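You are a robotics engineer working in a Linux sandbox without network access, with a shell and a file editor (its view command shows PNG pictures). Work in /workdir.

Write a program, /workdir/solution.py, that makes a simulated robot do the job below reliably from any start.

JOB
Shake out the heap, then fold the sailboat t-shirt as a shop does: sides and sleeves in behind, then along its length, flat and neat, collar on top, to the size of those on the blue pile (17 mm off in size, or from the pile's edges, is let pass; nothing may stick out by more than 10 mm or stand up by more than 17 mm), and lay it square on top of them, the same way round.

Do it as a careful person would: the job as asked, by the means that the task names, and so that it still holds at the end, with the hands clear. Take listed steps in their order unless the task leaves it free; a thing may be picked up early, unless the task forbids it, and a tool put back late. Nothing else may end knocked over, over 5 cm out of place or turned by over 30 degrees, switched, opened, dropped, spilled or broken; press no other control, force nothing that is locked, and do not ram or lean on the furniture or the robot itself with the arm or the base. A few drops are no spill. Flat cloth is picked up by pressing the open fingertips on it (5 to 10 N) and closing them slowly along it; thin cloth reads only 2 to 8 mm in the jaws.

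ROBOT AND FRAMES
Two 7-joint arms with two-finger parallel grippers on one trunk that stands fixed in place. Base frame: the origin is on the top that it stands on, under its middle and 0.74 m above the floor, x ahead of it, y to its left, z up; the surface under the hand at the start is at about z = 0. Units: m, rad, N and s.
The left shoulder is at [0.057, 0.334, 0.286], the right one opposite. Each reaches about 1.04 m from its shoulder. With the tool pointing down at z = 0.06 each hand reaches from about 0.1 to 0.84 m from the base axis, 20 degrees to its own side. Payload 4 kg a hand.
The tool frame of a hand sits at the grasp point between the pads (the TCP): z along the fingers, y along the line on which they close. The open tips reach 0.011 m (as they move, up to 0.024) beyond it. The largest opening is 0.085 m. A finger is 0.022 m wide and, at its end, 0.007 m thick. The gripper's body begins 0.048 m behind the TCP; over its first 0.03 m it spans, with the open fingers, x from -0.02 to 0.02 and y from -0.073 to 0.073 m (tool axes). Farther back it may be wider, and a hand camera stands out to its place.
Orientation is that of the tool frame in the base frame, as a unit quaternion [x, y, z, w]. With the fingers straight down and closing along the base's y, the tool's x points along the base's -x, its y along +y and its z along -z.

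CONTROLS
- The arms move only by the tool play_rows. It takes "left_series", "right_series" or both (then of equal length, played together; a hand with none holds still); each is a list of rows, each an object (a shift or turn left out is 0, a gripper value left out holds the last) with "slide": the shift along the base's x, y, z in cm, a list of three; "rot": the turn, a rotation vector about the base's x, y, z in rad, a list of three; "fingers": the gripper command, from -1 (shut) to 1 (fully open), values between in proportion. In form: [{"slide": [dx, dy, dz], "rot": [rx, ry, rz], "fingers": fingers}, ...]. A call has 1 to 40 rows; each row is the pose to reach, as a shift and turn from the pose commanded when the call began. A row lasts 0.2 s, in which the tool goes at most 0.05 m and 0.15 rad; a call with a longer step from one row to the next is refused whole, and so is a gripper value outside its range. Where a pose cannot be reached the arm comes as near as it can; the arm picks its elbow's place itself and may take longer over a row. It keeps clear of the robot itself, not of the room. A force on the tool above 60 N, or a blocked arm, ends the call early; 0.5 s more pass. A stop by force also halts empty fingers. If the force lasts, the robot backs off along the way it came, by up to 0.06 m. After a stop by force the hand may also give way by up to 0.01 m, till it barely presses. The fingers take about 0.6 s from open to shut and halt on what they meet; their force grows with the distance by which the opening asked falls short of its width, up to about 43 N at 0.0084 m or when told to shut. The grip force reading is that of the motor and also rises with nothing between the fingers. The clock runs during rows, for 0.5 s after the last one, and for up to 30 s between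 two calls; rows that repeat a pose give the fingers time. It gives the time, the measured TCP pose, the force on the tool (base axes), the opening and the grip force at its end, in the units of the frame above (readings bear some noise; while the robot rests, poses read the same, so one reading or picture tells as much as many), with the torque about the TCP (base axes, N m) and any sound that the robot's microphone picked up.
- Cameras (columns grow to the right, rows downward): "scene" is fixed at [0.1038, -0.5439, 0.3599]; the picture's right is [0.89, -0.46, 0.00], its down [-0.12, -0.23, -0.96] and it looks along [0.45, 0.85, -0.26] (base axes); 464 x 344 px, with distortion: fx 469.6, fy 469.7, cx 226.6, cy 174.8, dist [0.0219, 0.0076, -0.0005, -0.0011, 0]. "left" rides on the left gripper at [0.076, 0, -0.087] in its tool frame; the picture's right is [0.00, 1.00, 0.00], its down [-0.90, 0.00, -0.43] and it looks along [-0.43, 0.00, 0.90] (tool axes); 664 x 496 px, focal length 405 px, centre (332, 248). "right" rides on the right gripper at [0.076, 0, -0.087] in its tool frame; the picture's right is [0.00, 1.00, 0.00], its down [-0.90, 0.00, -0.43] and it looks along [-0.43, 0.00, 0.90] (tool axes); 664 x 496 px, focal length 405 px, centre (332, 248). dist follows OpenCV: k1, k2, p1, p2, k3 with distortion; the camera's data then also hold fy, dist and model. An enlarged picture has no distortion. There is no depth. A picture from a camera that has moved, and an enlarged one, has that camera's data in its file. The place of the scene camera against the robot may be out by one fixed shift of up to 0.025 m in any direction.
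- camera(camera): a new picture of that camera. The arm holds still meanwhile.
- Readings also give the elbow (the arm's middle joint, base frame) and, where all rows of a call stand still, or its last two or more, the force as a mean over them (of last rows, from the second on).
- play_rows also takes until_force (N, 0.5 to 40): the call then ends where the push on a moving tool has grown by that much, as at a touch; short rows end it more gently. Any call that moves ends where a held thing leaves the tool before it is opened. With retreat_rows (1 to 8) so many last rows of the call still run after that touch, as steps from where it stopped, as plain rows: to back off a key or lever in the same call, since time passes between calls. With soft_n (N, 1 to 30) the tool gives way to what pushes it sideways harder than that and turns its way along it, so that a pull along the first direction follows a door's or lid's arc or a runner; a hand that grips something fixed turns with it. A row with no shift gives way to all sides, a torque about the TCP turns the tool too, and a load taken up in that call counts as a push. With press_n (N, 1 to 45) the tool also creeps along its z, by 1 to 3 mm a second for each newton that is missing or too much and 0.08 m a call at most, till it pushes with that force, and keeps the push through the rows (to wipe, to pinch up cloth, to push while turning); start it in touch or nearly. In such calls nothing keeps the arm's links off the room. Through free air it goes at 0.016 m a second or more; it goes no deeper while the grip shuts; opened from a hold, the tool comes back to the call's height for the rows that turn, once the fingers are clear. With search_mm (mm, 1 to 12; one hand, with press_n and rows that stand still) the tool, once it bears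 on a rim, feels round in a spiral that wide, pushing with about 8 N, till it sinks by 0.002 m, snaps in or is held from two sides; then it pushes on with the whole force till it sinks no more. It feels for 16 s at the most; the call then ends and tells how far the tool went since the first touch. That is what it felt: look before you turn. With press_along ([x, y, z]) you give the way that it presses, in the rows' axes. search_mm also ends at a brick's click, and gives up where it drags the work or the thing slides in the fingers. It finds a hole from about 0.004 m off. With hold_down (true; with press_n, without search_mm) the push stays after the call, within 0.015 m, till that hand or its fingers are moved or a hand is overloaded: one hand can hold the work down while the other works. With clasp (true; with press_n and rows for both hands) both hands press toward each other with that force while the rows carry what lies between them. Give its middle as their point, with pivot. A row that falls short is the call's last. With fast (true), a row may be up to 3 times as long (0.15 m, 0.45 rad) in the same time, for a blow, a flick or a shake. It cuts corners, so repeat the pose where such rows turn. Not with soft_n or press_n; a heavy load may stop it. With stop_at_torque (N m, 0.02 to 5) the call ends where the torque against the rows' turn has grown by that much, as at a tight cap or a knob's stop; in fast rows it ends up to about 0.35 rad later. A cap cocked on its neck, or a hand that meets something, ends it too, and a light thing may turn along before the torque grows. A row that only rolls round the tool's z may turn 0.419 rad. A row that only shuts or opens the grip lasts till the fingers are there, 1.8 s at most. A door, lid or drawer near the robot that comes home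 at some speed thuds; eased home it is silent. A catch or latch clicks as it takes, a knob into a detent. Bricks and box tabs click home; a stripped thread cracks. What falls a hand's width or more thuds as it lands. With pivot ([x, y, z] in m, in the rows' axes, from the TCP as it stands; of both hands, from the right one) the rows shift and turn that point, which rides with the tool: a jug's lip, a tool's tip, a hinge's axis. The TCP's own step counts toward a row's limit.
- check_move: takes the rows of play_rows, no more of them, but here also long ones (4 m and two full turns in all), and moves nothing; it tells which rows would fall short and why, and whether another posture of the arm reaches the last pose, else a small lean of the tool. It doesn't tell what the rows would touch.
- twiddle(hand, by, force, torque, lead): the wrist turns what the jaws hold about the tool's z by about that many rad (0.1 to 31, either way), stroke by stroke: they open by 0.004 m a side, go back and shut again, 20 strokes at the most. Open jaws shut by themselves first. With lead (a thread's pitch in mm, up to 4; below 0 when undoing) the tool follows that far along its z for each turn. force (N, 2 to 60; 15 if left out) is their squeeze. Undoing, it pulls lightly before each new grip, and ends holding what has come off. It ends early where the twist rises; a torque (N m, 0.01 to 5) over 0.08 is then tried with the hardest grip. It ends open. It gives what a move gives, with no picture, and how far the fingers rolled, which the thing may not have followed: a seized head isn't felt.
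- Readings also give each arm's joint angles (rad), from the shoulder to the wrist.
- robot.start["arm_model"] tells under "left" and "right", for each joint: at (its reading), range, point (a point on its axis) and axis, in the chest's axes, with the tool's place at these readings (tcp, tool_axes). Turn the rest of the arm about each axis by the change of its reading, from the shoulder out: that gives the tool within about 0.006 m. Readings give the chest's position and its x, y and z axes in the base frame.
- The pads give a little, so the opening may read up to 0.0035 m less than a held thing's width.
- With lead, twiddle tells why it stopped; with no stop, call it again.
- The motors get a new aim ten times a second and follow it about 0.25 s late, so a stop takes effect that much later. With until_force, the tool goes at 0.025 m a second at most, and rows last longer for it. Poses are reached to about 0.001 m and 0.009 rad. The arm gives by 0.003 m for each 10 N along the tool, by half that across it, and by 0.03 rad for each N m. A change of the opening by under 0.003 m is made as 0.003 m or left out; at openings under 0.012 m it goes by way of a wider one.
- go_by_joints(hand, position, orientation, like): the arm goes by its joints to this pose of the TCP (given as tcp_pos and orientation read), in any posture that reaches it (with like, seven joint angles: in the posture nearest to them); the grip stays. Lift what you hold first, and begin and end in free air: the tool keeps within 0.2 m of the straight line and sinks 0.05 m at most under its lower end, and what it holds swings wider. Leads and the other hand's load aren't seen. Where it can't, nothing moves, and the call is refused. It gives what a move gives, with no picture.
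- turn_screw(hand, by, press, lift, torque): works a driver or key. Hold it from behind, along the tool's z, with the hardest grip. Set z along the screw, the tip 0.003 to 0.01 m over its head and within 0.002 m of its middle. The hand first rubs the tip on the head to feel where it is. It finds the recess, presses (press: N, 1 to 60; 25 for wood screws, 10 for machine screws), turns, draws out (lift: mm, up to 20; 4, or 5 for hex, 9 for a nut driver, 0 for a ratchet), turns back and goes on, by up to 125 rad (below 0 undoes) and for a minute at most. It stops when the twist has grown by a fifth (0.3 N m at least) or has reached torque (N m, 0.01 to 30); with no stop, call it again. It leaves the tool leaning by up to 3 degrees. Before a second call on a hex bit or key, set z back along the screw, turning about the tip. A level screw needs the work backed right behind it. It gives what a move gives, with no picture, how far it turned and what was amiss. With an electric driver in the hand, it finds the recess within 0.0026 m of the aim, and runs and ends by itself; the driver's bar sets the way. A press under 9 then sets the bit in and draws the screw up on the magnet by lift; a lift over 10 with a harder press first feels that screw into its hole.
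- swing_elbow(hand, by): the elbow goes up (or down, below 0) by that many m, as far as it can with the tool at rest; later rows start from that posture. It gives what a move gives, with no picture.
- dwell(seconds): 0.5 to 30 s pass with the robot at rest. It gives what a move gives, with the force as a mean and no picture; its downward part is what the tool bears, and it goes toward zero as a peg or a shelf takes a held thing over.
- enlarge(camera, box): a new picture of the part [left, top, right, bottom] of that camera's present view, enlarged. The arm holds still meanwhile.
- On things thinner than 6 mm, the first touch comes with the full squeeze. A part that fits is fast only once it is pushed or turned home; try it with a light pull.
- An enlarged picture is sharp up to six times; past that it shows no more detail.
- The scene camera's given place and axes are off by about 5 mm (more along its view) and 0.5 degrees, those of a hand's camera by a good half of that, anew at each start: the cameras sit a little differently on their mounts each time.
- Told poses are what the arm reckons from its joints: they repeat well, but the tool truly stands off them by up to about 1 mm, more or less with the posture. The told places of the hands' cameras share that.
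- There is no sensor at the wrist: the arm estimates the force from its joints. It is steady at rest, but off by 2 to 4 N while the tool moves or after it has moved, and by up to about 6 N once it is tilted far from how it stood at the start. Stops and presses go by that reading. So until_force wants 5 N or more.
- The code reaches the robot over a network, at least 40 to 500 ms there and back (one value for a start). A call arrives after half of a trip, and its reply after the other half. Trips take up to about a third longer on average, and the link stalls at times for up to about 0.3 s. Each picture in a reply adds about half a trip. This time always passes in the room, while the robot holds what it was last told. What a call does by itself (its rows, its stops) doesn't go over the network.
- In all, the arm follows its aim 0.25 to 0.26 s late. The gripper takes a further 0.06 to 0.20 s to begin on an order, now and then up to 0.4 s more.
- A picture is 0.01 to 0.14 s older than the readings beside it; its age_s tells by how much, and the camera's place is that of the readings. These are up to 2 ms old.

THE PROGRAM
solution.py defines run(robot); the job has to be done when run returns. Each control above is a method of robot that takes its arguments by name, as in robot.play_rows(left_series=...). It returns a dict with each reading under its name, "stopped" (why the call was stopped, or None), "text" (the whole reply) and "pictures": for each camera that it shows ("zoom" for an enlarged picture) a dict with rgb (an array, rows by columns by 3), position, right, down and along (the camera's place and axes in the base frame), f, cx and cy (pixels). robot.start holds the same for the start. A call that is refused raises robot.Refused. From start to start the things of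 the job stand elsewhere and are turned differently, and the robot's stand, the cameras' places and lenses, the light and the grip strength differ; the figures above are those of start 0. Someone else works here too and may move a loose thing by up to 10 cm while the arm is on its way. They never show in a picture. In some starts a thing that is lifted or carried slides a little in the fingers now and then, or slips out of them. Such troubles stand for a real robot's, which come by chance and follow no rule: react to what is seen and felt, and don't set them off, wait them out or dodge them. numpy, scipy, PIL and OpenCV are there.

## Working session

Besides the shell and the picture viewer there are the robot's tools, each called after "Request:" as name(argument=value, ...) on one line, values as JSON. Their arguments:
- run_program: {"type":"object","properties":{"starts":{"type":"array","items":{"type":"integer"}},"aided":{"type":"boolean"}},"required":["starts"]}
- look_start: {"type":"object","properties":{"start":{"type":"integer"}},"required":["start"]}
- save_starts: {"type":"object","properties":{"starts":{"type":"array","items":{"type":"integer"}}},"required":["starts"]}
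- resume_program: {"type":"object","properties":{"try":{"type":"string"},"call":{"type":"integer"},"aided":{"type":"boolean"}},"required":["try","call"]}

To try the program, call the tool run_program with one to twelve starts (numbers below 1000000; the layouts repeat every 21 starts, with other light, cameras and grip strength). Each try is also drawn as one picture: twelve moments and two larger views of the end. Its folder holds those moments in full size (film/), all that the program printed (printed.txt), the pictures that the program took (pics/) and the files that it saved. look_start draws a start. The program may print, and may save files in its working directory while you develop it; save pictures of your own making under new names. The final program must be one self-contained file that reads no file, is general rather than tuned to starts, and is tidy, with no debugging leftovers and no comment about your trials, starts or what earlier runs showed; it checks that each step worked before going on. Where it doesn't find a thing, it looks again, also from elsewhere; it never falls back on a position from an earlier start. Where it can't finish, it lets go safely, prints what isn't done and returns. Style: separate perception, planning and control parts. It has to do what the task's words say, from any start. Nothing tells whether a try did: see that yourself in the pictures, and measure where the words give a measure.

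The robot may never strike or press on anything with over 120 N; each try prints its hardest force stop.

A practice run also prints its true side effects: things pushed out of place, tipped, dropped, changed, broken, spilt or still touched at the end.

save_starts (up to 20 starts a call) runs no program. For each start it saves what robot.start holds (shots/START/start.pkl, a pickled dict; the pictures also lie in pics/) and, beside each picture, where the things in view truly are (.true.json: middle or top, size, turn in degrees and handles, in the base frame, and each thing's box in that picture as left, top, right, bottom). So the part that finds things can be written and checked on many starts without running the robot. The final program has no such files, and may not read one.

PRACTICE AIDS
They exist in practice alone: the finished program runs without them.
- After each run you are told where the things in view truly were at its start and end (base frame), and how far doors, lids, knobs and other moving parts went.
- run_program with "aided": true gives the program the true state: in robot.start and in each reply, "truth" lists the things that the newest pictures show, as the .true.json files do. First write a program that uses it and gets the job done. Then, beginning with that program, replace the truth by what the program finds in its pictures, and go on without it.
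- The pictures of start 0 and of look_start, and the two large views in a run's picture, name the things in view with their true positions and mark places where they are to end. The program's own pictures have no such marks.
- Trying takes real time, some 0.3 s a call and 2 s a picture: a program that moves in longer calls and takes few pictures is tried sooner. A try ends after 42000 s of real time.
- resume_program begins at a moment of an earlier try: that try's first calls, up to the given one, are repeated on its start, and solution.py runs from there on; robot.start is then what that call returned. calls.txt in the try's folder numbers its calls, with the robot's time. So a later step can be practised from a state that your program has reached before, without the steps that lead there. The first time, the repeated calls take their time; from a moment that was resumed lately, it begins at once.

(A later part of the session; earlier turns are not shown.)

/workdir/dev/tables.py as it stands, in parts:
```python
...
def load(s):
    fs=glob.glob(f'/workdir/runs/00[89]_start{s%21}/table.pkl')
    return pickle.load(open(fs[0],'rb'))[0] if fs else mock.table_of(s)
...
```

```bash
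cd /workdir; cat src/c_space.py; cat dev/exp12.py
```

```text
# ----------------------------------------------------------------------------
# Planning: free space, ways through it, and places to look from
#
# A path is an array of poses; a move is a dict of equally long paths by hand.
# ----------------------------------------------------------------------------

POSTS = np.array([[0.06, 0.33, 0.055, 0.34], [0.06, -0.33, 0.055, 0.34], [-0.01, 0.0, 0.05, 0.9]])  # x, y, radius, top
UNSEEN_WALLS = np.array([[1.0, 0.0, 0.53], [0.0, 1.0, 0.52], [0.0, -1.0, 0.52]])  # allowed for until the table is known
MARGIN, SITE_MARGIN, EXTRA_MARGIN = 0.012, 0.02, 0.023
ARM_ROOM = 0.03  # between a working arm and a waiting one
EXTRA_LEANS = np.array([np.zeros(2)] + [r * along(a) for r in (0.2, 0.4, 0.6, 0.85) for a in np.arange(8) * np.pi / 4])
BASELINE = 0.11
SIGHT_TILT = 0.26  # from the fingers to the middle of what the hand camera sees past them


def raised(poses, dz):
    return poses + np.array([0, 0, dz, 0, 0, 0])


def turned(poses, angle):
    return poses + np.array([0, 0, 0, angle, 0, 0])


def in_steps(move, step, turn):
    """The move cut into rows no longer than step (m) and turn (rad), and each row's place along the old paths."""
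    counts = 1
    for path in move.values():
        change = np.diff(path, axis=0)
        angles = np.abs(change[:, 3]) + np.linalg.norm(change[:, 4:], axis=1)
        lengths = np.linalg.norm(change[:, :3], axis=1) + TCP_TO_TIP * np.linalg.norm(change[:, 4:], axis=1)
        counts = np.maximum(counts, np.ceil(np.maximum(lengths / step, angles / turn)).astype(int))
    places = np.concatenate([k + np.arange(1, n + 1) / n for k, n in enumerate(counts)])
    knots = np.arange(len(counts) + 1)
    return {hand: np.column_stack([np.interp(places, knots, column) for column in np.transpose(path)])
            for hand, path in move.items()}, places


def arm_gap(one, other):
    """The room between two arms' balls, pose by pose."""
    (a, a_radii), (b, b_radii) = one, other
    return (np.linalg.norm(a[:, :, None] - b[:, None], axis=-1) - a_radii[:, None] - b_radii).min((1, 2))


def shortage(room):
    """The cost of having next to no room."""
    return 1500 * max(0.0, 0.003 - room)


class Space:
    """Tells how much room the arms have among the table, the walls, the pile and the robot itself."""

    def __init__(self):
        self.table = None
        self.pile = None
        self.margin = MARGIN
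        self.side_lean = 0.6

    def but(self, **changes):
        """A copy with another pile, margin, or limit to how far a pinching hand leans sideways."""
        other = copy.copy(self)
        vars(other).update(changes)
        return other

    def from_walls(self, xy):
        walls = self.table.walls if self.table else UNSEEN_WALLS
        return np.min(walls[:, 2] - xy[..., :2] @ walls[:, :2].T, axis=-1, initial=1.0)

    def room(self, hand, poses):
        """Room to spare at each pose (negative where it won't do), and the arm's balls."""
        arm = Postures(hand, poses)
        centres, radii = arm.balls()
        n = len(HAND_BALLS)
        beside = np.linalg.norm(centres[:, :n, None, :2] - POSTS[:, :2], axis=-1) - POSTS[:, 2]
        posts = np.maximum(beside, centres[:, :n, None, 2] - POSTS[:, 3]).min(-1) - radii[:n]
        walls = self.from_walls(centres) - radii
        room = [arm.slack, posts.min(1), (centres[:, 3:n, 2] - radii[3:n]).min(1) + 0.01,
                walls[:, :n].min(1) + 0.005, walls[:, n + 2:].min(1) - 0.06]
        if self.table is not None:
            room.append(self.table.inside(centres[:, :n]).min(1) + 0.08)
        if self.pile is not None:
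            apart = np.maximum(self.pile.distance(centres[:, 1:n]) - 0.01, centres[:, 1:n, 2] - self.pile.height)
            room.append((apart - radii[1:n]).min(1) + 0.01)
        return np.min(room, axis=0), (centres, radii)

    def meets_wall(self, move):
        """Whether a hand on its path would surely touch a wall."""
        balls = (Postures(hand, path).balls() for hand, path in move.items())
        return any((self.from_walls(centres) - radii)[:, :len(HAND_BALLS)].min() < -0.018 for centres, radii in balls)

    def pair_room(self, pairs):
        """Room to spare with both hands at each pair of poses."""
        (left, left_balls), (right, right_balls) = (self.room(hand, pairs[:, k]) for k, hand in enumerate(HANDS))
        return np.min([left, right, arm_gap(left_balls, right_balls)], axis=0)

    def leaned(self, hand, path, beside=None):
        """The path leant as little as gives the arm room (beside another arm's balls): cost, path, room, balls."""
        count, kinds = len(path), len(EXTRA_LEANS)
        extra = np.tile(EXTRA_LEANS, (count, 1, 1))
        extra[0] = np.outer(np.linspace(-1, 1, kinds), self.side_lean * along(path[0, 3]))  # both fingertips have to touch
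        options = path[:, None] + np.pad(extra, ((0, 0), (0, 0), (4, 0)))
        room, (centres, radii) = self.room(hand, options.reshape(-1, 6))
        if beside is not None:
            room = np.minimum(room, arm_gap((centres, radii), (np.repeat(beside[0], kinds, 0), beside[1])))
        room = room.reshape(count, kinds)
        low = np.clip(1.3 - path[:, 2:3] / 0.15, 0.2, 1.0)
        cost = 300 * np.clip(self.margin - room, 0, None) + 2 * low * (extra ** 2).sum(-1)
        total, back = cost[0], []
        for k in range(1, count):
            ways = total[:, None] + 2 * ((extra[k - 1][:, None] - extra[k]) ** 2).sum(-1)
            back.append(ways.argmin(0))
            total = ways.min(0) + cost[k]
        picks = [int(total.argmin())]
        for step in back[::-1]:
            picks.insert(0, step[picks[0]])
        chosen = np.arange(count), picks
        return total.min(), options[chosen], room[chosen].min(), (centres.reshape(count, kinds, -1, 3)[chosen], radii)

    def ways_round(self, hand, path):
        """The path with the gripper put round either way (it grips alike after a half turn), leant to fit."""
        roll = Postures(hand, path).roll
        middle = np.round(-(roll.max() + roll.min()) / 2 / np.pi)
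        options = []
        for halves in (middle - 1, middle, middle + 1):
            farthest = np.abs(roll + halves * np.pi).max()
            if farthest < 3.7 or halves == middle:
                plain = turned(path, halves * np.pi)
                cost, *rest = self.leaned(hand, plain)
                options.append((cost + 0.05 * farthest, *rest, plain))
        return options

    def fit(self, paths, wanted=1, limit=np.inf, known=None):
        """The best ways to give one or two paths to the hands: cost, move, and which path each hand takes.

        Pairs that cannot cost less than limit are left out; known keeps the work on single paths between calls.
        """
        known = {} if known is None else known

        def ways(hand, path):
            key = hand, path.tobytes(), self.side_lean
            known[key] = known.get(key) or self.ways_round(hand, path)
            return known[key]

        if len(paths) == 1:
            found = [(cost + shortage(min(room, self.aside(hand, path)[1] - ARM_ROOM)), {hand: path}, {hand: 0})
                     for hand in HANDS for cost, path, room, _, _ in ways(hand, paths[0])]
            return sorted(found, key=lambda item: item[0])[:wanted]
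        pairs = [(pair[0][0] + pair[1][0] + shortage(min(pair[0][2], pair[1][2])), pair, order) for order in ((0, 1), (1, 0))
                 for pair in itertools.product(*(ways(hand, paths[k]) for hand, k in zip(HANDS, order)))]
        found = []
        for least, pair, order in sorted(pairs, key=lambda item: item[0]):
            if least >= (found[wanted - 1][0] if len(found) >= wanted else limit):
                break
            fits = [option[:4] for option in pair]
            if arm_gap(fits[0][3], fits[1][3]).min() < self.margin:
                for k in (0, 1, 0):
                    fits[k] = self.leaned(HANDS[k], pair[k][4], fits[1 - k][3])
            move = {hand: fitted[1] for hand, fitted in zip(HANDS, fits)}
            rows, _ = in_steps({hand: np.vstack([path[0], path]) for hand, path in move.items()}, 0.04, 0.2)
            room = self.pair_room(np.stack([rows[hand] for hand in HANDS], 1)).min()
            crossed = np.max(move["right"][:, 1] - move["left"][:, 1])
            cost = fits[0][0] + fits[1][0] + shortage(room) + 30 * max(0.0, crossed - 0.03)
            found = sorted(found + [(cost, move, dict(zip(HANDS, order)))], key=lambda item: item[0])
        return found[:wanted]

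    def parks(self, hand):
        """Poses in which a hand waits, the one farthest from the other arm first."""
        side = 1 if hand == "left" else -1
        poses = np.array([pose(SHOULDER[hand][:2] + reach * along(side * a), z, side * a) for z in (0.17, 0.34)
                          for a in (0.6, 0.2, -0.2, -0.45, -0.7, -1.0) for reach in (0.41, 0.34, 0.54)])
        room = self.room(hand, poses)[0]
        return poses[room >= min(0.01, room.max())]

    def aside(self, busy, path, *preferred):
        """Where the other hand waits while one follows a path, and the room that this leaves between the arms."""
        options = np.array([*preferred, *self.parks(OTHER[busy])])
        (waiting, radii), (working, _) = Postures(OTHER[busy], options).balls(), Postures(busy, path).balls()
        gaps = arm_gap((waiting, radii), (working.reshape(1, -1, 3), np.tile(radii, len(path))))
        best = np.argmax(np.minimum(gaps, 0.08))
        return options[best], gaps[best]

    def way(self, start, goal, margin, seed):
        """A list of pairs of poses by which both empty hands get from one pair to another, or None.

        Where the straight way is blocked, trees of free ways are grown from both ends until they meet.
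        """
        ends = np.array([start, goal])
        tightness = self.pair_room(ends) - 0.004

        def distance(a, b):
            return np.abs((a - b) * [1, 1, 1, 0.15, 0.25, 0.25]).max((-1, -2))

        def advance(a, b):
            rows = np.linspace(a, b, int(distance(a, b) / 0.02) + 2)
            needed = np.minimum(tightness + 0.05 * distance(rows[:, None], ends), margin).min(1)
            blocked = np.flatnonzero(self.pair_room(rows) < needed)
            return rows[max(blocked[0] - 2, 0)] if len(blocked) else b

        def grow(tree, target):
            branch = tree[int(np.argmin(distance(np.array([branch[-1] for branch in tree]), target)))]
            tree.append(branch + [advance(branch[-1], target)])
            return tree[-1]

        random = np.random.default_rng(seed)
        trees, target = ([[start]], [[goal]]), goal
        for attempt in range(1500):
            first = grow(trees[attempt % 2], target)
            second = grow(trees[1 - attempt % 2], first[-1])
            if second[-1] is first[-1]:
                break
            target = start + random.random((2, 1)).round() * (goal - start)
            moved = random.random((2, 1)) < 0.7
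            target = target + moved * random.normal(0, [0.15, 0.15, 0.12, 0.7, 0.25, 0.25], (2, 6))
            target[:, 2] = np.maximum(target[:, 2], ends[:, :, 2].min())
        else:
            return None
        route = (first + second[-2::-1])[::-1 if attempt % 2 else 1]
        for _ in range(2):
            route = [p for a, b in zip(route, route[1:]) for p in np.linspace(a, b, 4)[:-1]] + route[-1:]
            short, k = route[:1], 0
            while k < len(route) - 1:
                k = next((n for n in range(len(route) - 1, k + 1, -1) if advance(route[k], route[n]) is route[n]), k + 1)
                short.append(route[k])
            route = short
        return route

    def step_aside(self, poses, hand):
        """A pose a short way beside a hand's, from which its camera gets a second view."""
        options = [{**poses, hand: poses[hand] + np.r_[BASELINE * along(poses[hand][3] + angle), 0, 0, 0, 0]}
                   for angle in (np.pi / 2, -np.pi / 2, 0.0, np.pi)]
        room = self.pair_room(np.array([[option[name] for name in HANDS] for option in options]))
        return options[np.argmax(room.clip(max=0.02))][hand]

    def lookouts(self, hand, points, now, height):
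        """Poses from which the hand's camera sees the points, best first, with the camera's places."""
        target = (points.min(0) + points.max(0)) / 2
        offsets = [np.zeros(2)] + [r * along(a) for r in (0.1, 0.2, 0.3, 0.42) for a in np.arange(8) * np.pi / 4]
        grid = np.array([[*(target[:2] + offset), height + rise, heading] for offset in offsets
                         for rise in (0.0, 0.06, 0.12, 0.18) for heading in np.arange(-6, 6) * np.pi / 6])
        place = grid[:, :3]
        aim = target - place
        slant = np.arctan2(np.linalg.norm(aim[:, :2], axis=1), -aim[:, 2])
        lean = -SIGHT_TILT * along(grid[:, 3]).T - aim[:, :2] * (slant / (np.linalg.norm(aim[:, :2], axis=1) + 1e-9))[:, None]
        poses = np.column_stack([grid, lean])
        tcp, axes = tool_frames(poses)
        poses[:, :3] += place - (tcp + axes @ CAMERA_PLACE)
        poses[:, 3] -= 2 * np.pi * np.round(Postures(hand, poses).roll / (2 * np.pi))
        room, (centres, radii) = self.room(hand, poses)
        rays = (points[None] - place[:, None]) @ axes @ CAMERA_AXES.T
        x, y = rays[..., 0] / rays[..., 2], rays[..., 1] / rays[..., 2]
        missed = 1 - ((np.abs(x) < 0.76) & (y > -0.57) & clear_of_fingers(x * 1.05, y + 0.02)).mean(1)
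        cost = (10 * missed + (missed > 0) + slant + 1.5 * (place[:, 2] - height) + 0.04 * np.abs(poses[:, 3] - now[3])
                + 0.1 * np.linalg.norm(poses[:, 4:], axis=1) - 0.5 * place[:, 1] * SHOULDER[hand][1] - 5 * room.clip(max=0.03))
        order = [k for k in np.argsort(cost) if room[k] > 0.012]
        return [(cost[k], poses[k], place[k], (centres[k:k + 1], radii)) for k in order]

    def viewpoints(self, points, now, height, pair):
        """Poses for both hands to look at the points, and the hands that look (two, apart, if pair), best first."""
        def hides(place, balls):
            centres, radii = balls[0][0], balls[1]
            rays = points - place
            share = np.clip((centres - place) @ rays.T / (rays ** 2).sum(1), 0, 1)
            distance = np.linalg.norm(place + share[..., None] * rays - centres[:, None], axis=-1)
            return (distance < radii[:, None] + 0.015).any()

        lookouts = {hand: self.lookouts(hand, points, now[hand], height) for hand in HANDS}
        ranked = sorted(((item, hand) for hand in HANDS for item in lookouts[hand][:40]), key=lambda e: e[0][0])
        for (_, first, place, balls), hand in ranked:
            other = OTHER[hand]
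            if pair:
                for _, second, there, its_balls in lookouts[other][:250]:
                    if (np.linalg.norm(there[:2] - place[:2]) > 0.19 and arm_gap(balls, its_balls)[0] > 0.06
                            and not hides(place, its_balls) and not hides(there, balls)):
                        return {hand: first, other: second}, [hand, other]
            else:
                for rest in (now[other], *self.parks(other)):
                    its_balls = Postures(other, rest).balls()
                    if rest[2] > 0.15 and arm_gap(balls, its_balls)[0] > 0.14 and not hides(place, its_balls):
                        return {hand: first, other: rest}, [hand]
        raise Failure("no place to look from was found")
from xp import *
import sol
class X(Job):
    def see(s,*a,**k):
        o=Job.see(s,*a,**k); c=o[0]; print('SEEN',s.r.n,c.whole,round(c.area,4),c.face_up); return o
    def find_pile(s,*a):
        Job.find_pile(s,*a); p=s.space.pile
        print('PILE',s.r.n,p.centre,round(p.angle,3),*np.round([p.width,p.length,p.height],4))
        if not os.path.exists('table.pkl') and s.mock is None: pickle.dump((s.table,s.arms.wood),open('table.pkl','wb'))
    def approach(s,steps):
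        o=Job.approach(s,steps); st,move,grips,_=o
        print('PLAN',s.r.n,round(st.drawback,1),{h:(p[0],p[-2],round(np.abs(p[:,4:]).max(),2)) for h,p in move.items()}); return o
    def has_moved(s,grips):
        o=Job.has_moved(s,grips)
        if o: print('MOVED')
        return o
    def perform(s,steps):
        o=Job.perform(s,steps); print('DID',bool(o),s.r.n,time.strftime('%X')); return o
    def open_out(s,lie):
        print('OPEN',lie.way,lie.ground); return Job.open_out(s,lie)
    def spread(s,o):
        print('SITE',s.site.centre,s.site.angle); b=Job.spread(s,o); print('BODY',s.site.local(b.centre),wrap(b.angle-s.site.angle),b.width,b.length); s.body=b; return b
    def slide(s,b,side):
        o=Job.slide(s,b,side); print('SLID',side,b.local(o.centre),round(o.angle-b.angle,3),s.cloth.reaches(o,side,np.linspace(-0.19,0.15,7))); s.body=o; return o
    def fold_sides(s,b):
        o=Job.fold_sides(s,b); b=s.body; print('STRIP',b.local(o.centre),wrap(o.angle-b.angle),o.width,o.length,[s.cloth.reaches(b,q,np.linspace(-0.19,0.15,7)) for q in(1,-1)]); return o
    def fold_length(s,st):
        try: return Job.fold_length(s,st)
        finally:
            o=fit_box(s.cloth.mask,st.angle+np.pi); print('PACKET',st.local(o.centre),wrap(o.angle-st.angle-np.pi),o.width,o.length)
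    def make_room(s,heap):
        t=time.time(); Job.make_room(s,heap); print('ROOM',len(s.way_back),s.home.local(s.space.pile.centre),'heap',len(heap),round(time.time()-t))
    def push_pile(s,goal):
        print('PUSH',s.r.n,s.home.local(s.space.pile.centre),s.home.local(goal)); Job.push_pile(s,goal)
    def find_stack(s):
        Job.find_stack(s); print('FOUND',s.r.n,s.home.local(s.space.pile.centre),round(wrap(s.space.pile.angle-s.home.angle),3))
    def inspect(s):
        o=Job.inspect(s); print('STACK',s.r.n,o.overhang,round(o.top,3),round(o.rise.max(),3),o.faults(0.017)); s.r.camera(camera='scene'); return o
def spy(name,show):
    f=getattr(sol,name)
    def g(*a): o=f(*a); show(o,*a); return o
    setattr(sol,name,g)
def run(robot,mock=None):
    if mock is None: sys.stdout=open('log.txt','w',buffering=1)
    n=mock if mock is not None else int(os.getcwd().split('start')[-1])
    import variants; v=variants.V.get(n,{}); print('V',n,v,time.strftime('%X'))
    r=logger.Logged(robot); r._shirt={}
    for k,x in v.items():
        if k.isupper(): assert hasattr(sol,k); setattr(sol,k,x)
    X.r=r; X.v=v; X.mock=mock; sol.Job=X
    spy('lies_flat',lambda o,c,b:print('FLAT',o,round(b.width,3),round(b.length,3),np.array([c.edge(b.at(x,0.0),b.up)-b.length/2 for x in(-0.11,0.11)]),[c.reaches(b,q,(0.0,0.06,0.12)) for q in(1,-1)]))
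    spy('tucks',lambda o,c,tip,e,out:print('TUCK',tip,e))
    spy('second_fold_line',lambda o,*a:print('LINE',o))
    spy('slide_distance',lambda o,*a:print('SLIDE',o))
    spy('side_edge',lambda o,c,b,side,h:print('EDGE',side,round(o[0],3),round(o[2],3),c.reaches(b,side,np.linspace(-0.19,0.15,7))))
    hold=Arms.pinch
    grip=lambda a,hs:' '.join(f"{a.jaws(h)*1000:.1f}/{a.reply[h+'_gripper_force']:.0f}" for h in hs)
    def pinch(a,g,*o): ok=hold(a,g,*o); print('JAWS',grip(a,g)); return ok
    Arms.pinch=pinch
    rel=Arms.release
    def release(a,*x): print('HELD',grip(a,HANDS)); rel(a,*x)
    Arms.release=release
    variants.patch(sol,X,v)
    try: sol.run(r)
    except variants.Enough: print('ENOUGH')
    print('done',time.strftime('%X'))
```

```bash
cd /workdir; cat dev/sum.sh; ls runs/022_start405 | head; bash dev/sum.sh 022 405 426 409 2>&1 | cut -c1-230 | head -120
```

```text
b=$1; shift
for s in "$@"; do f=/workdir/runs/${b}_start$s/log.txt; echo "== $s L$((s%21)) $(grep -h '^Not done\|Error' $f | cut -c1-170 | head -2 | tr '\n' ' ')"; grep -h "^DID\|^JAWS\|^FLAT" $f | sed 's/^DID \(.\)[a-z]* \([0-9]*\).*/\1\2 |/; s/^FLAT \(.\).*/flat=\1/; s/^JAWS//; s/\/[0-9]*//g' | tr '\n' ' '; echo; grep -h "^PACKET\|^STACK" $f | sed -E 's/([0-9]\.[0-9]{3})[0-9]+/\1/g; s/ \[.it.*//' | cut -c1-80 | tr '\n' ' '; echo; done
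calls.txt
film
film.png
log.txt
pics
printed.txt
solution.py
table.pkl
== 405 L6 Not done: the shirt would not lie flat. 
 8.6 3.5 T63 |  4.3 2.3 T87 | flat=T  2.3 2.7 T103 | T118 |  4.3 2.7 T136 |  5.5 3.1 T156 |  4.3 8.2 T187 |  3.1 9.4 T241 |  2.7 3.5 T268 |  3.1 2.7 T329 |  5.9 3.5 F369 |  4.3 3.9 T397 |  2.7 3.5 T418 |  3.9 3.1 T444 | flat=F  4.
PACKET [-0.004 -0.177] 0.001 0.199 0.230 STACK 195 [ 0.019  0.006  0.    -0.002] 0.066 0.01 STACK 215 [ 0.023 -0.002  0.005 -0.001] 0.065 0.008 
== 426 L6 Not done: a side is not folded in. 
 7.9 6.1 T50 |  3.6 2.5 T77 | flat=T  2.5 0.0 F95 |  2.9 2.5 T123 |  6.5 5.8 T141 |  4.3 3.6 T162 |  6.8 7.6 T191 |  4.7 7.9 F376 |  10.8 8.6 T416 |  4.0 2.9 T435 |  6.5 3.6 T454 | flat=T  4.3 1.4 T473 |  6.1 4.7 T490 |  4.3 3.2 T
PACKET [-0.001 -0.181] 0.044 0.182 0.216 STACK 201 [ 0.022 -0.017  0.005  0.003] 0.061 0.012 STACK 261 [ 0.021 -0.005 -0.004  0.008] 0.064 0.011 STACK 319 [ 0.021 -0.004 -0.004  0.008] 0.063 0.012 STACK 335 [ 0.021 -0.005 -0.004  
== 409 L10 
 5.2 7.5 T75 |  4.3 5.2 T98 | flat=T  2.3 2.9 T115 |  2.9 6.4 T137 |  4.3 3.5 T154 |  7.2 6.1 T188 | 
PACKET [ 0.006 -0.174] 0.005 0.193 0.226 STACK 200 [ 0.013 -0.015 -0.003 -0.004] 0.068 0.014 [] STACK 320 [ 0.009 -0.007 -0.006  0.001] 0.073 0.015 [] STACK 344 [ 0.014 -0.017 -0.003 -0.003] 0.068 0.009 [] 
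```

```bash
cd /workdir; cat dev/v6.py dev/runview.py dev/t42.py dev/xp.py dev/logger.py 2>/dev/null | head -190
```

```text
import sys
from runview import *
b=sys.argv[1]; R=[Run(f'{b}_start{s}') for s in sys.argv[2:]]; rows=[[],[],[]]
def planned(r,after,im,box,hx,hy,res):
    pl=[x for x in r.g('PLAN') if x[1]>=after][0][2]; v=[nums(t) for t in re.findall(r'array\(\[([^\]]*)\]',pl)]
    for p,c in zip((v[0],v[2]),((0,0,255),(0,255,0))):
        q=box.local(np.array(p[:2])); P=lambda a:(int((a[0]+hx)/res),int((hy-a[1])/res))
        d=box.local(box.centre+along(p[3]+np.pi/2))*0.024; cv2.line(im,P(q-d),P(q+d),c,1); cv2.circle(im,P(q+d),3,c,1); cv2.circle(im,P(q-d),3,c,1)
    return [x for x in r.g('JAWS') if x[1]>=after][0][2][5:]
for r in R:
    res=0.0011; box=Box(r.body.at(0,0.0),r.body.angle,0,0); e=r.g('STRIP')[0]
    im=pic(r.at('STRIP')[0],box,0.13,0.25,res,0.008); t=planned(r,e[1],im,box,0.13,0.25,res); rows[0].append(label(im,f'{r.start} {t}'))
    rows[1].append(mark(pic(r.at('PACKET')[0],Box(r.body.at(0,-0.165),r.body.angle+np.pi,0,0),0.13,0.15,res,0.016),0.13,0.15,res,0.0945,-0.1145,0.1145))
    if r.g('STACK'):
        p=nums([x for x in r.g('PILE') if x[1]<r.g('STACK')[0][1]][-1][2]); pile=Box(p[1:3],p[3],0,0)
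        rows[2].append(mark(pic(r.at('STACK',-1,2)[0],pile,0.13,0.15,res,0.059),0.13,0.15,res,0.0945,-0.1145,0.1145))
    else: rows[2].append(rows[1][-1]*0)
cv2.imwrite('/workdir/view/a.png',np.vstack([np.hstack(x) for x in rows]))
import re,sys,glob,os,numpy as np,cv2
from sol import *
from stereo import warp,truepile,heights,show
from top import loadpic
def nums(t): return [float(x) for x in re.findall(r'-?\d+\.?\d*(?:e[-+]?\d+)?',t)]
class Run:
    def __init__(s,name):
        s.name=name; s.dir=f'/workdir/runs/{name}'; s.L=open(s.dir+'/log.txt').read().split('\n'); s.start=int(name.split('start')[-1])
        s.zoom={}; fs=sorted(glob.glob(s.dir+'/pics/*zoom.png'),key=lambda f:int(os.path.basename(f).split('_')[0])); ns=[int(l.split()[0][1:]) for l in s.L if l.startswith('#') and ' enlarge ' in l]
        s.zoom=dict(zip(ns,fs)); s.ev=[]; n=0
        for l in s.L:
            if l.startswith('#'): n=int(l.split()[0][1:])
            elif l and l.split()[0].isupper(): s.ev.append((l.split()[0],n,l))
        g=lambda k:[e for e in s.ev if e[0]==k]; s.g=g
        if g('SITE'): v=nums(g('SITE')[0][2]); s.site=Box(v[:2],v[2],0.32,0.44)
        if g('BODY'): b=nums(g('BODY')[0][2]); s.body=Box(s.site.at(b[0],b[1]),s.site.angle+b[2],b[3],b[4])
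        s.pile=truepile(s.start)
    def last(s,n,k=1): return [s.zoom[m] for m in sorted(s.zoom) if m<=n][-k:]
    def at(s,key,i=0,k=1): e=s.g(key); return s.last(e[i][1],k) if e else None
def pic(f,box,hx,hy,res=0.001,z=0.006):
    W,H=int(2*hx/res),int(2*hy/res)
    if f is None: return np.zeros((H,W,3),'u1')
    p=loadpic(f); im=warp(p,p['rgb'],box,hx,hy,res,z)[:,:,::-1].astype('f4'); return np.clip(im*125/np.median(im[im.sum(2)>0]),0,255).astype('u1').copy()
def mark(im,hx,hy,res,x,y0,y1,col=(255,255,255)):
    P=lambda a,b:(int(round((a+hx)/res)),int(round((hy-b)/res))); cv2.rectangle(im,P(-x,y1),P(x,y0),col,1); return im
def label(im,t): cv2.putText(im,str(t),(3,14),0,0.5,(0,255,255),1); return im
def grid(ims,n):
    ims=ims+[np.zeros_like(ims[0])]*(-len(ims)%n); return np.vstack([np.hstack(ims[i:i+n]) for i in range(0,len(ims),n)])
def view_of(r,f):
    if not hasattr(r,'wood'):
        fs=sorted(glob.glob(r.dir+'/pics/*.png'),key=lambda f:int(os.path.basename(f).split('_')[0])); fs=[f for f in fs if int(os.path.basename(f).split('_')[0])>0]
        r.wood={h:View(loadpic([f for f in fs if h in os.path.basename(f)][0])).wood_colour() for h in HANDS}
        r.hand=dict(zip(r.zoom.values(),[re.search("'camera': '(\\w+)",l).group(1) for l in r.L if l.startswith('#') and ' enlarge ' in l]))
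    return View(loadpic(f)).balance(r.wood[r.hand[f]])
def pile_at(r,n):
    p=nums([x for x in r.g('PILE') if x[1]<=n][-1][2]); return Box(p[1:3],*p[3:7])
def cloth_at(r,n,z):
    import tables
    return Cloth(view_of(r,r.last(n)[0]),tables.load(r.start%21),pile_at(r,n),z)
if __name__=='__main__':
    b,what=sys.argv[1:3]; R=[Run(f'{b}_start{s}') for s in sys.argv[3:]]; ims=[]
    for r in R:
        if what=='flat' and r.g('BODY'): ims.append(label(pic(r.at('BODY')[0],r.body,0.26,0.25,0.0015),r.start))
        if what=='strip' and r.g('STRIP'): ims.append(label(mark(pic(r.at('STRIP')[0],r.body,0.14,0.25,0.001,0.01),0.14,0.25,0.001,0.0945,-0.22,0.22),r.start))
        if what=='packet' and r.g('PACKET'): ims.append(label(mark(pic(r.at('PACKET')[0],Box(r.body.at(0,0.107),r.body.angle,0,0),0.14,0.15,0.0008,0.014),0.14,0.15,0.0008,0.0945,-0.1145,0.1145),r.start))
        if what in('final','first') and r.g('STACK'): ims.append(label(mark(pic(r.at('STACK',-1 if what=='final' else 0,2)[0],r.pile,0.14,0.16,0.0008,0.056),0.14,0.16,0.0008,0.0945,-0.1145,0.1145),r.start))
    cv2.imwrite('/workdir/view/a.png',grid(ims,{'strip':6}.get(what,5 if len(ims) in(5,9,10) else 4)))
import sys
from runview import *
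np.set_printoptions(precision=3,suppress=True,linewidth=200)
for name in sys.argv[1:]:
    r=Run(name); e=r.g('STRIP')[0]; n=e[1]; v=nums(e[2]); body=r.body
    for s in r.g('SLID')[:1]: w=nums(s[2]); body=Box(body.at(w[1],w[2]),body.angle+w[3],0,0)
    strip=Box(body.at(v[0],v[1]),body.angle+v[2],v[3],v[4]); pl=[x for x in r.g('PLAN') if x[1]>=n][0]; P=[np.array(nums(t)) for t in re.findall(r'array\(\[([^\]]*)\]',pl[2])]
    print(name,'strip',np.array(v[:5]),'db',pl[2].split()[2],re.findall(r'float64\(([^)]*)',pl[2]))
    for p in P: print('   ',strip.local(p),round(wrap(2*(p[3]-strip.angle))/2,2),strip.local(strip.centre+p[4:6]))
    end=[x for x in r.g('DID') if x[1]>=pl[1]][0][1]
    for l in r.L:
        if l.startswith('#') and pl[1]<int(l.split()[0][1:])<=end and 'play_rows' in l:
            o=[f"{h}{strip.local(np.array(nums(t)))} z{nums(t)[2]} w{w}" for h,t,w in re.findall(r' ([lr]):\[([^\]]*)\] w=(\S+)',l)]
            print('  ',l.split()[2],*o,l.split('!!')[1][:80] if '!!' in l and 'press' not in l else '')
"""Helpers for experiments."""
import os,sys,time,pickle,numpy as np
from sol import *
import logger
np.set_printoptions(precision=3,suppress=True,linewidth=220)
def variant(tag):
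    os.makedirs('/tmp/var',exist_ok=True)
    for k in range(100):
        try: os.close(os.open(f'/tmp/var/{tag}_{k}',os.O_CREAT|os.O_EXCL)); return k
        except FileExistsError: pass
def state(r,label):
    t=r.shirt(); print('STATE',label,{k:v for k,v in t.items() if k not in('name','box')},flush=True); return t
def true_pile(r):
    for t in r.start['truth']:
        if 'folded' in t['name'] and t['centre'][2]>0.02: return Box(t['centre'][:2],np.radians(t['yaw']+90),0.18,0.22,0.031)
def assign(job,paths,verbose=True):
    """paths: two pose paths; picks hands and headings."""
    best=None
    for order in (HANDS,HANDS[::-1]):
        rows,_=in_steps(dict(zip(order,paths)),0.04,0.2)
        rows={h:np.vstack([p[0],rows[h]]) for h,p in zip(order,paths)}
        m,room=job.space.with_best_headings(rows)
        if best is None or room>best[1]: best={h:turned(p,m[h][0,3]-p[0,3]) for h,p in zip(order,paths)},room
    if verbose: print('  plan room',round(best[1],3),{h:p[0] for h,p in best[0].items()})
    return best[0]
def grab(job,move,opening=0.055,sweeps=None):
    a=job.arms
    a.travel({h:raised(p[0],0.05) for h,p in move.items()},opening,0.14)
    a.pinch({h:p[0] for h,p in move.items()},opening,sweeps)
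    print('  jaws',[a.jaws(h) for h in move])
def shake(job,d,amp=0.04,n=2,dz=0.0):
    a=job.arms; s=np.r_[amp*np.asarray(d),dz,0,0,0]
    seq=[1,1,-1,-1]*n+[0,0]
    a.play({h:a.pose[h]+np.outer(seq,s) for h in HANDS},fast=True)
def overhead(job,r,label,centre,half=0.27):
    pts=np.array([[centre[0]+dx,centre[1]+dy,0] for dx in(-half,0,half) for dy in(-half,0,half)])
    v=job.arms.look(pts,0.5)[0]; state(r,label)
    c=Cloth(v,job.table,job.space.pile); return c
def start(robot,tag,mock=False):
    if not mock: sys.stdout=open('log.txt','w',buffering=1)
    k=variant(tag); print('variant',k,os.getcwd(),time.strftime('%X'))
    r=logger.Logged(robot); r._shirt=[t for t in robot.start['truth'] if 'sail' in t['name']][0] if robot.start.get('truth') else None
    return r,k
import sys,time,os,numpy as np
class Logged:
    """Wraps the robot: logs each call to log.txt and keeps the newest truth."""
    def __init__(s,robot):
        s._r=robot; s.start=robot.start; s.Refused=robot.Refused; s.truth=robot.start.get('truth'); s.n=0
    def shirt(s): return s._shirt
    def __getattr__(s,name):
        def call(**k):
            t=time.time(); s.n+=1
            try: o=getattr(s._r,name)(**k)
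            except Exception as e: print(f'#{s.n} {name} REFUSED {e}',flush=True); raise
            s.truth=o.get('truth') or s.truth
            for x in o.get('truth') or []:
                if 'sail' in x['name']: s._shirt=x
            opts={a:b for a,b in k.items() if not a.endswith('series') and a not in('position','orientation','like')}
            rows=len(k.get('left_series') or k.get('right_series') or [])
            line=f"#{s.n} {name} n={rows} {opts} real={time.time()-t:.0f} t={o.get('t')}"
            if 'left_tcp_pos' in o:
                for h in('left','right'):
                    if h+'_series' in k or k.get('hand')==h: line+=f" {h[0]}:{np.round(o[h+'_tcp_pos'],3).tolist()} w={o[h+'_gripper_width']:.4f} g={o[h+'_gripper_force']} F={o[h+'_ft_force']} q={np.round(o[h+'_joint angles'],1).tolist()} e={np.round(o[h+'_elbow'],2).tolist()}"
                extra=[l for l in o['text'].split('\n') if l and not l.startswith(('t:','left_','right_','chest','left joints','right joints'))]
                if extra: line+=' !! '+' / '.join(extra)
            if name=='check_move' and 'every row' not in o['text']: line+=' !! '+o['text']
            print(line,flush=True)
            return o
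        return call
```

```bash
cd /workdir/dev; ./py v6.py 022 405 426 409 410 400 404; grep -h "^PACKET\|^STRIP" ../runs/02[012]_start*/log.txt | grep PACKET | sed -E 's/([0-9]\.[0-9]{3})[0-9]+/\1/g' | head -50
```

```text
PACKET [-0.008 -0.168] 0.098 0.181 0.219
PACKET [-0.008 -0.161] 0.021 0.190 0.223
PACKET [ 0.007 -0.163] -0.204 0.242 0.245
PACKET [-0.001 -0.173] 0.042 0.183 0.224
PACKET [-0.003 -0.175] 0.011 0.192 0.241
PACKET [-0.006 -0.171] -0.020 0.190 0.228
PACKET [-0.006 -0.158] -0.041 0.193 0.222
PACKET [ 0.002 -0.158] 0.054 0.183 0.209
PACKET [-0.004 -0.17 ] -0.051 0.190 0.214
PACKET [-0.002 -0.17 ] 0.086 0.190 0.220
PACKET [ 0.001 -0.179] -0.066 0.178 0.224
PACKET [-0.007 -0.16 ] -0.003 0.177 0.218
PACKET [ 0.017 -0.17 ] 0.129 0.198 0.242
PACKET [-0.009 -0.187] 0.020 0.205 0.227
PACKET [ 0.002 -0.182] 0.071 0.172 0.226
PACKET [-0.003 -0.182] -0.119 0.173 0.238
PACKET [ 0.    -0.184] -0.113 0.180 0.193
PACKET [-0.001 -0.179] 0.127 0.234 0.238
PACKET [ 0.001 -0.183] -0.020 0.200 0.228
PACKET [-0.01  -0.173] -0.015 0.191 0.228
PACKET [-0.004 -0.188] -0.096 0.181 0.235
PACKET [ 0.004 -0.169] 0.056 0.194 0.218
PACKET [-0.002 -0.177] -0.023 0.182 0.203
PACKET [-0.008 -0.178] 0.008 0.208 0.238
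PACKET [-0.004 -0.177] 0.001 0.199 0.230
PACKET [ 0.006 -0.174] 0.005 0.193 0.226
PACKET [-0.006 -0.174] 0.081 0.197 0.231
PACKET [-0.01  -0.178] 0.122 0.183 0.212
PACKET [-0.006 -0.177] 0.100 0.177 0.228
PACKET [-0.008 -0.164] 0.011 0.187 0.228
PACKET [-0.    -0.175] 0.015 0.192 0.234
PACKET [-0.001 -0.181] 0.044 0.182 0.216
```

View /workdir/view/a.png

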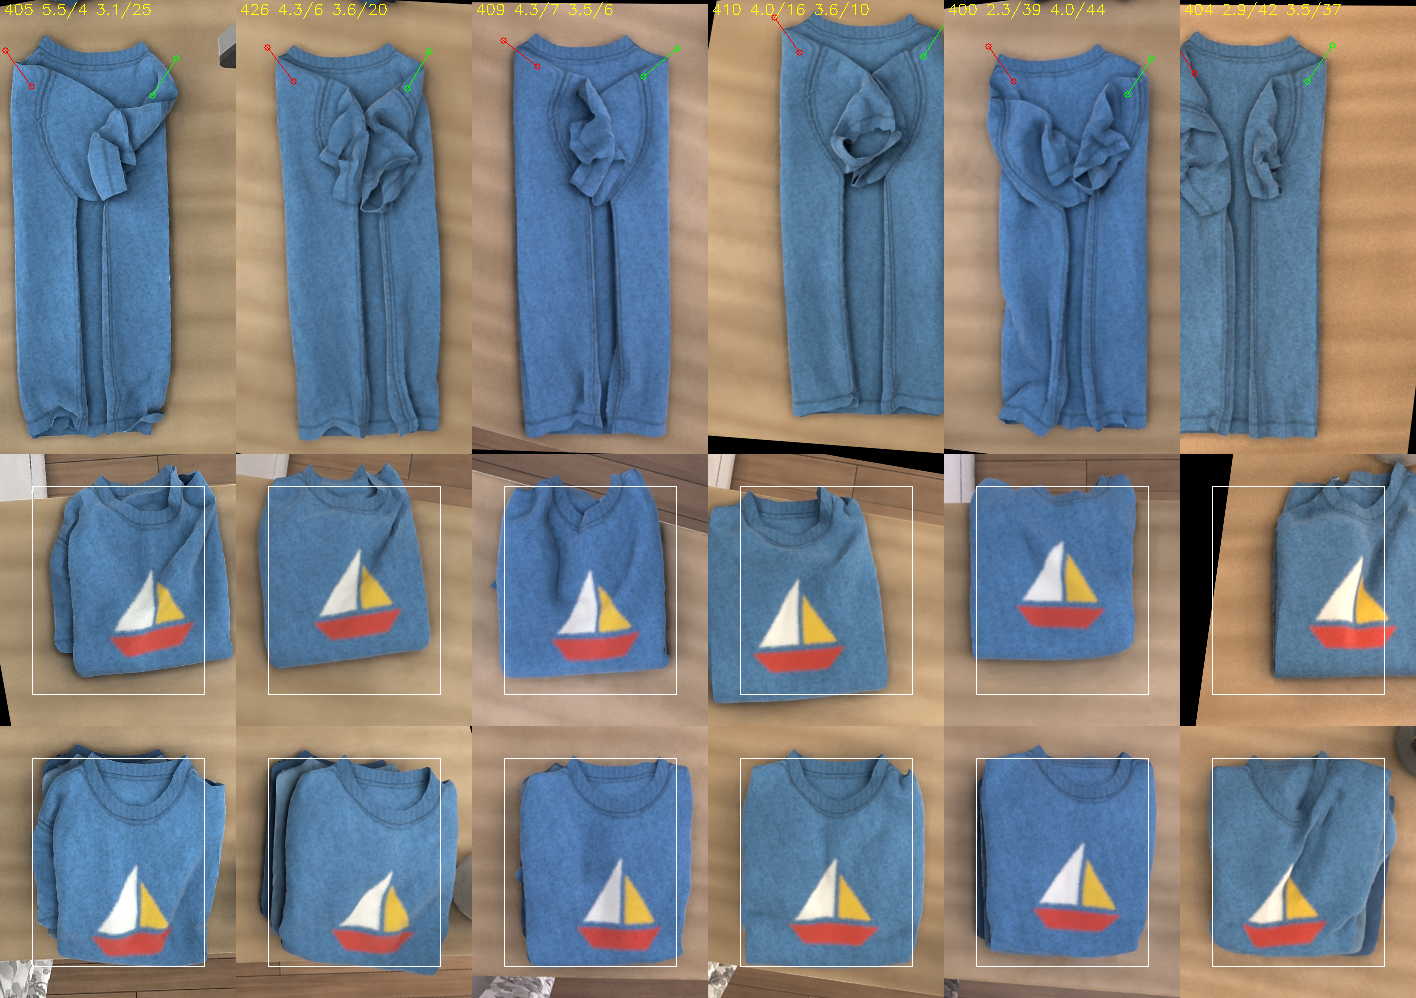

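```bash
cd /workdir; ls shots | head -3; d=shots/$(ls shots | head -1); ls $d $d/pics; cat $d/pics/*scene*.true.json | python -c "
import json,sys
t=json.load(sys.stdin)
for x in (t if isinstance(t,list) else t.values()): print(x)" | cut -c1-900; tail -5 runs/022_start400/printed.txt | cut -c1-1500; ls runs/022_start400/film | head -20
```

```text
0
1
10
shots/0:
pics
start.pkl

shots/0/pics:
000_left.json
000_left.png
000_left.true.json
000_right.json
000_right.png
000_right.true.json
000_scene.json
000_scene.png
000_scene.true.json
0.0
[{'name': 'sailboat t-shirt', 'centre': [0.446, -0.018, 0.032], 'corners': [[0.384, 0.093, 0.008], [0.342, 0.014, 0.002], [0.529, -0.107, 0.003], [0.553, -0.056, 0.004]], 'top_z': 0.111, 'own_corners': [[0.524, -0.003, 0.001], [0.453, -0.02, 0.001], [0.385, 0.074, 0.001], [0.51, -0.087, 0.001]], 'lies_open': 0.21, 'neck': [0.36, -0.006, 0.005], 'box': [199, 223, 363, 327]}, {'name': 'folded t-shirt', 'centre': [0.266, 0.206, 0.031], 'size': [0.189, 0.229, 0.021], 'yaw': -165.0, 'tilt': 0, 'foot_top_z': [0.021, 0.042], 'box': [39, 213, 186, 286]}, {'name': 'folded t-shirt', 'centre': [0.278, 0.196, 0.01], 'size': [0.189, 0.229, 0.021], 'yaw': -168.0, 'tilt': 0, 'foot_top_z': [-0.002, 0.022], 'box': [46, 248, 191, 298]}]
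00_0s.png
01_16s.png
02_58s.png
03_96s.png
04_118s.png
05_146s.png
06_176s.png
07_206s.png
08_253s.png
09_301s.png
10_354s.png
11_395s.png
```

```bash
cd /workdir; grep -h "^JAWS\|^HELD" runs/022_start{405,426,409,410,400,404}/log.txt | head -70 | paste - - | head -40; grep -n "fell short\|Backing\|Starting\|Not done\|force" runs/022_start406/log.txt | cut -c1-250 | head
```

```text
JAWS 8.6/3 3.5/8	HELD 4.3/22 3.5/7
JAWS 4.3/3 2.3/25	HELD 2.3/25 2.0/25
JAWS 2.3/12 2.7/25	HELD 2.3/12 2.7/25
JAWS 4.3/25 2.7/25	HELD 3.9/25 2.7/25
JAWS 5.5/4 3.1/25	HELD 5.1/3 2.7/25
JAWS 4.3/24 8.2/22	HELD 3.9/25 6.6/19
JAWS 3.1/10 9.4/23	HELD 3.1/9 7.4/19
JAWS 2.7/7 3.5/24	HELD 2.7/6 3.1/25
JAWS 3.1/25 2.7/21	HELD 2.7/24 2.7/22
JAWS 5.9/4 3.5/19	JAWS 4.3/25 3.9/18
HELD 3.9/25 3.9/17	JAWS 2.7/25 3.5/24
HELD 2.7/24 2.7/25	JAWS 3.9/11 3.1/12
HELD 3.5/25 2.7/11	JAWS 4.3/16 2.7/25
HELD 4.3/15 2.3/25	JAWS 7.9/3 6.1/6
HELD 4.7/20 4.0/21	JAWS 3.6/18 2.5/20
HELD 3.6/18 2.5/21	JAWS 2.5/18 0.0/17
HELD 2.5/18 0.0/17	JAWS 2.9/21 2.5/21
HELD 2.9/21 2.9/21	JAWS 6.5/3 5.8/2
HELD 3.6/20 3.2/20	JAWS 4.3/6 3.6/20
HELD 4.0/6 3.6/21	JAWS 6.8/18 7.6/19
HELD 6.5/16 6.5/17	JAWS 4.7/14 7.9/15
JAWS 10.8/21 8.6/21	HELD 8.3/17 7.9/20
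JAWS 4.0/20 2.9/21	HELD 4.0/20 2.9/21
JAWS 6.5/5 3.6/20	HELD 3.6/21 3.2/21
JAWS 4.3/2 1.4/20	HELD 2.9/21 0.0/17
JAWS 6.1/6 4.7/13	HELD 4.7/21 4.3/13
JAWS 4.3/4 3.2/17	HELD 4.0/4 3.2/16
JAWS 5.2/22 7.5/7	HELD 4.9/22 6.1/15
JAWS 4.3/4 5.2/3	HELD 3.5/3 3.5/22
JAWS 2.3/8 2.9/22	HELD 2.3/8 2.9/22
JAWS 2.9/22 6.4/4	HELD 2.9/22 4.1/22
JAWS 4.3/7 3.5/6	HELD 4.1/6 3.5/5
JAWS 7.2/19 6.1/12	HELD 5.2/13 4.1/22
JAWS 6.8/4 6.8/5	HELD 6.8/3 5.6/3
JAWS 3.6/24 6.0/5	HELD 3.2/23 2.8/27
162:Starting again: forced.
283:Backing off: a move fell short.
298:Not done: no free way for the arms was found.
```

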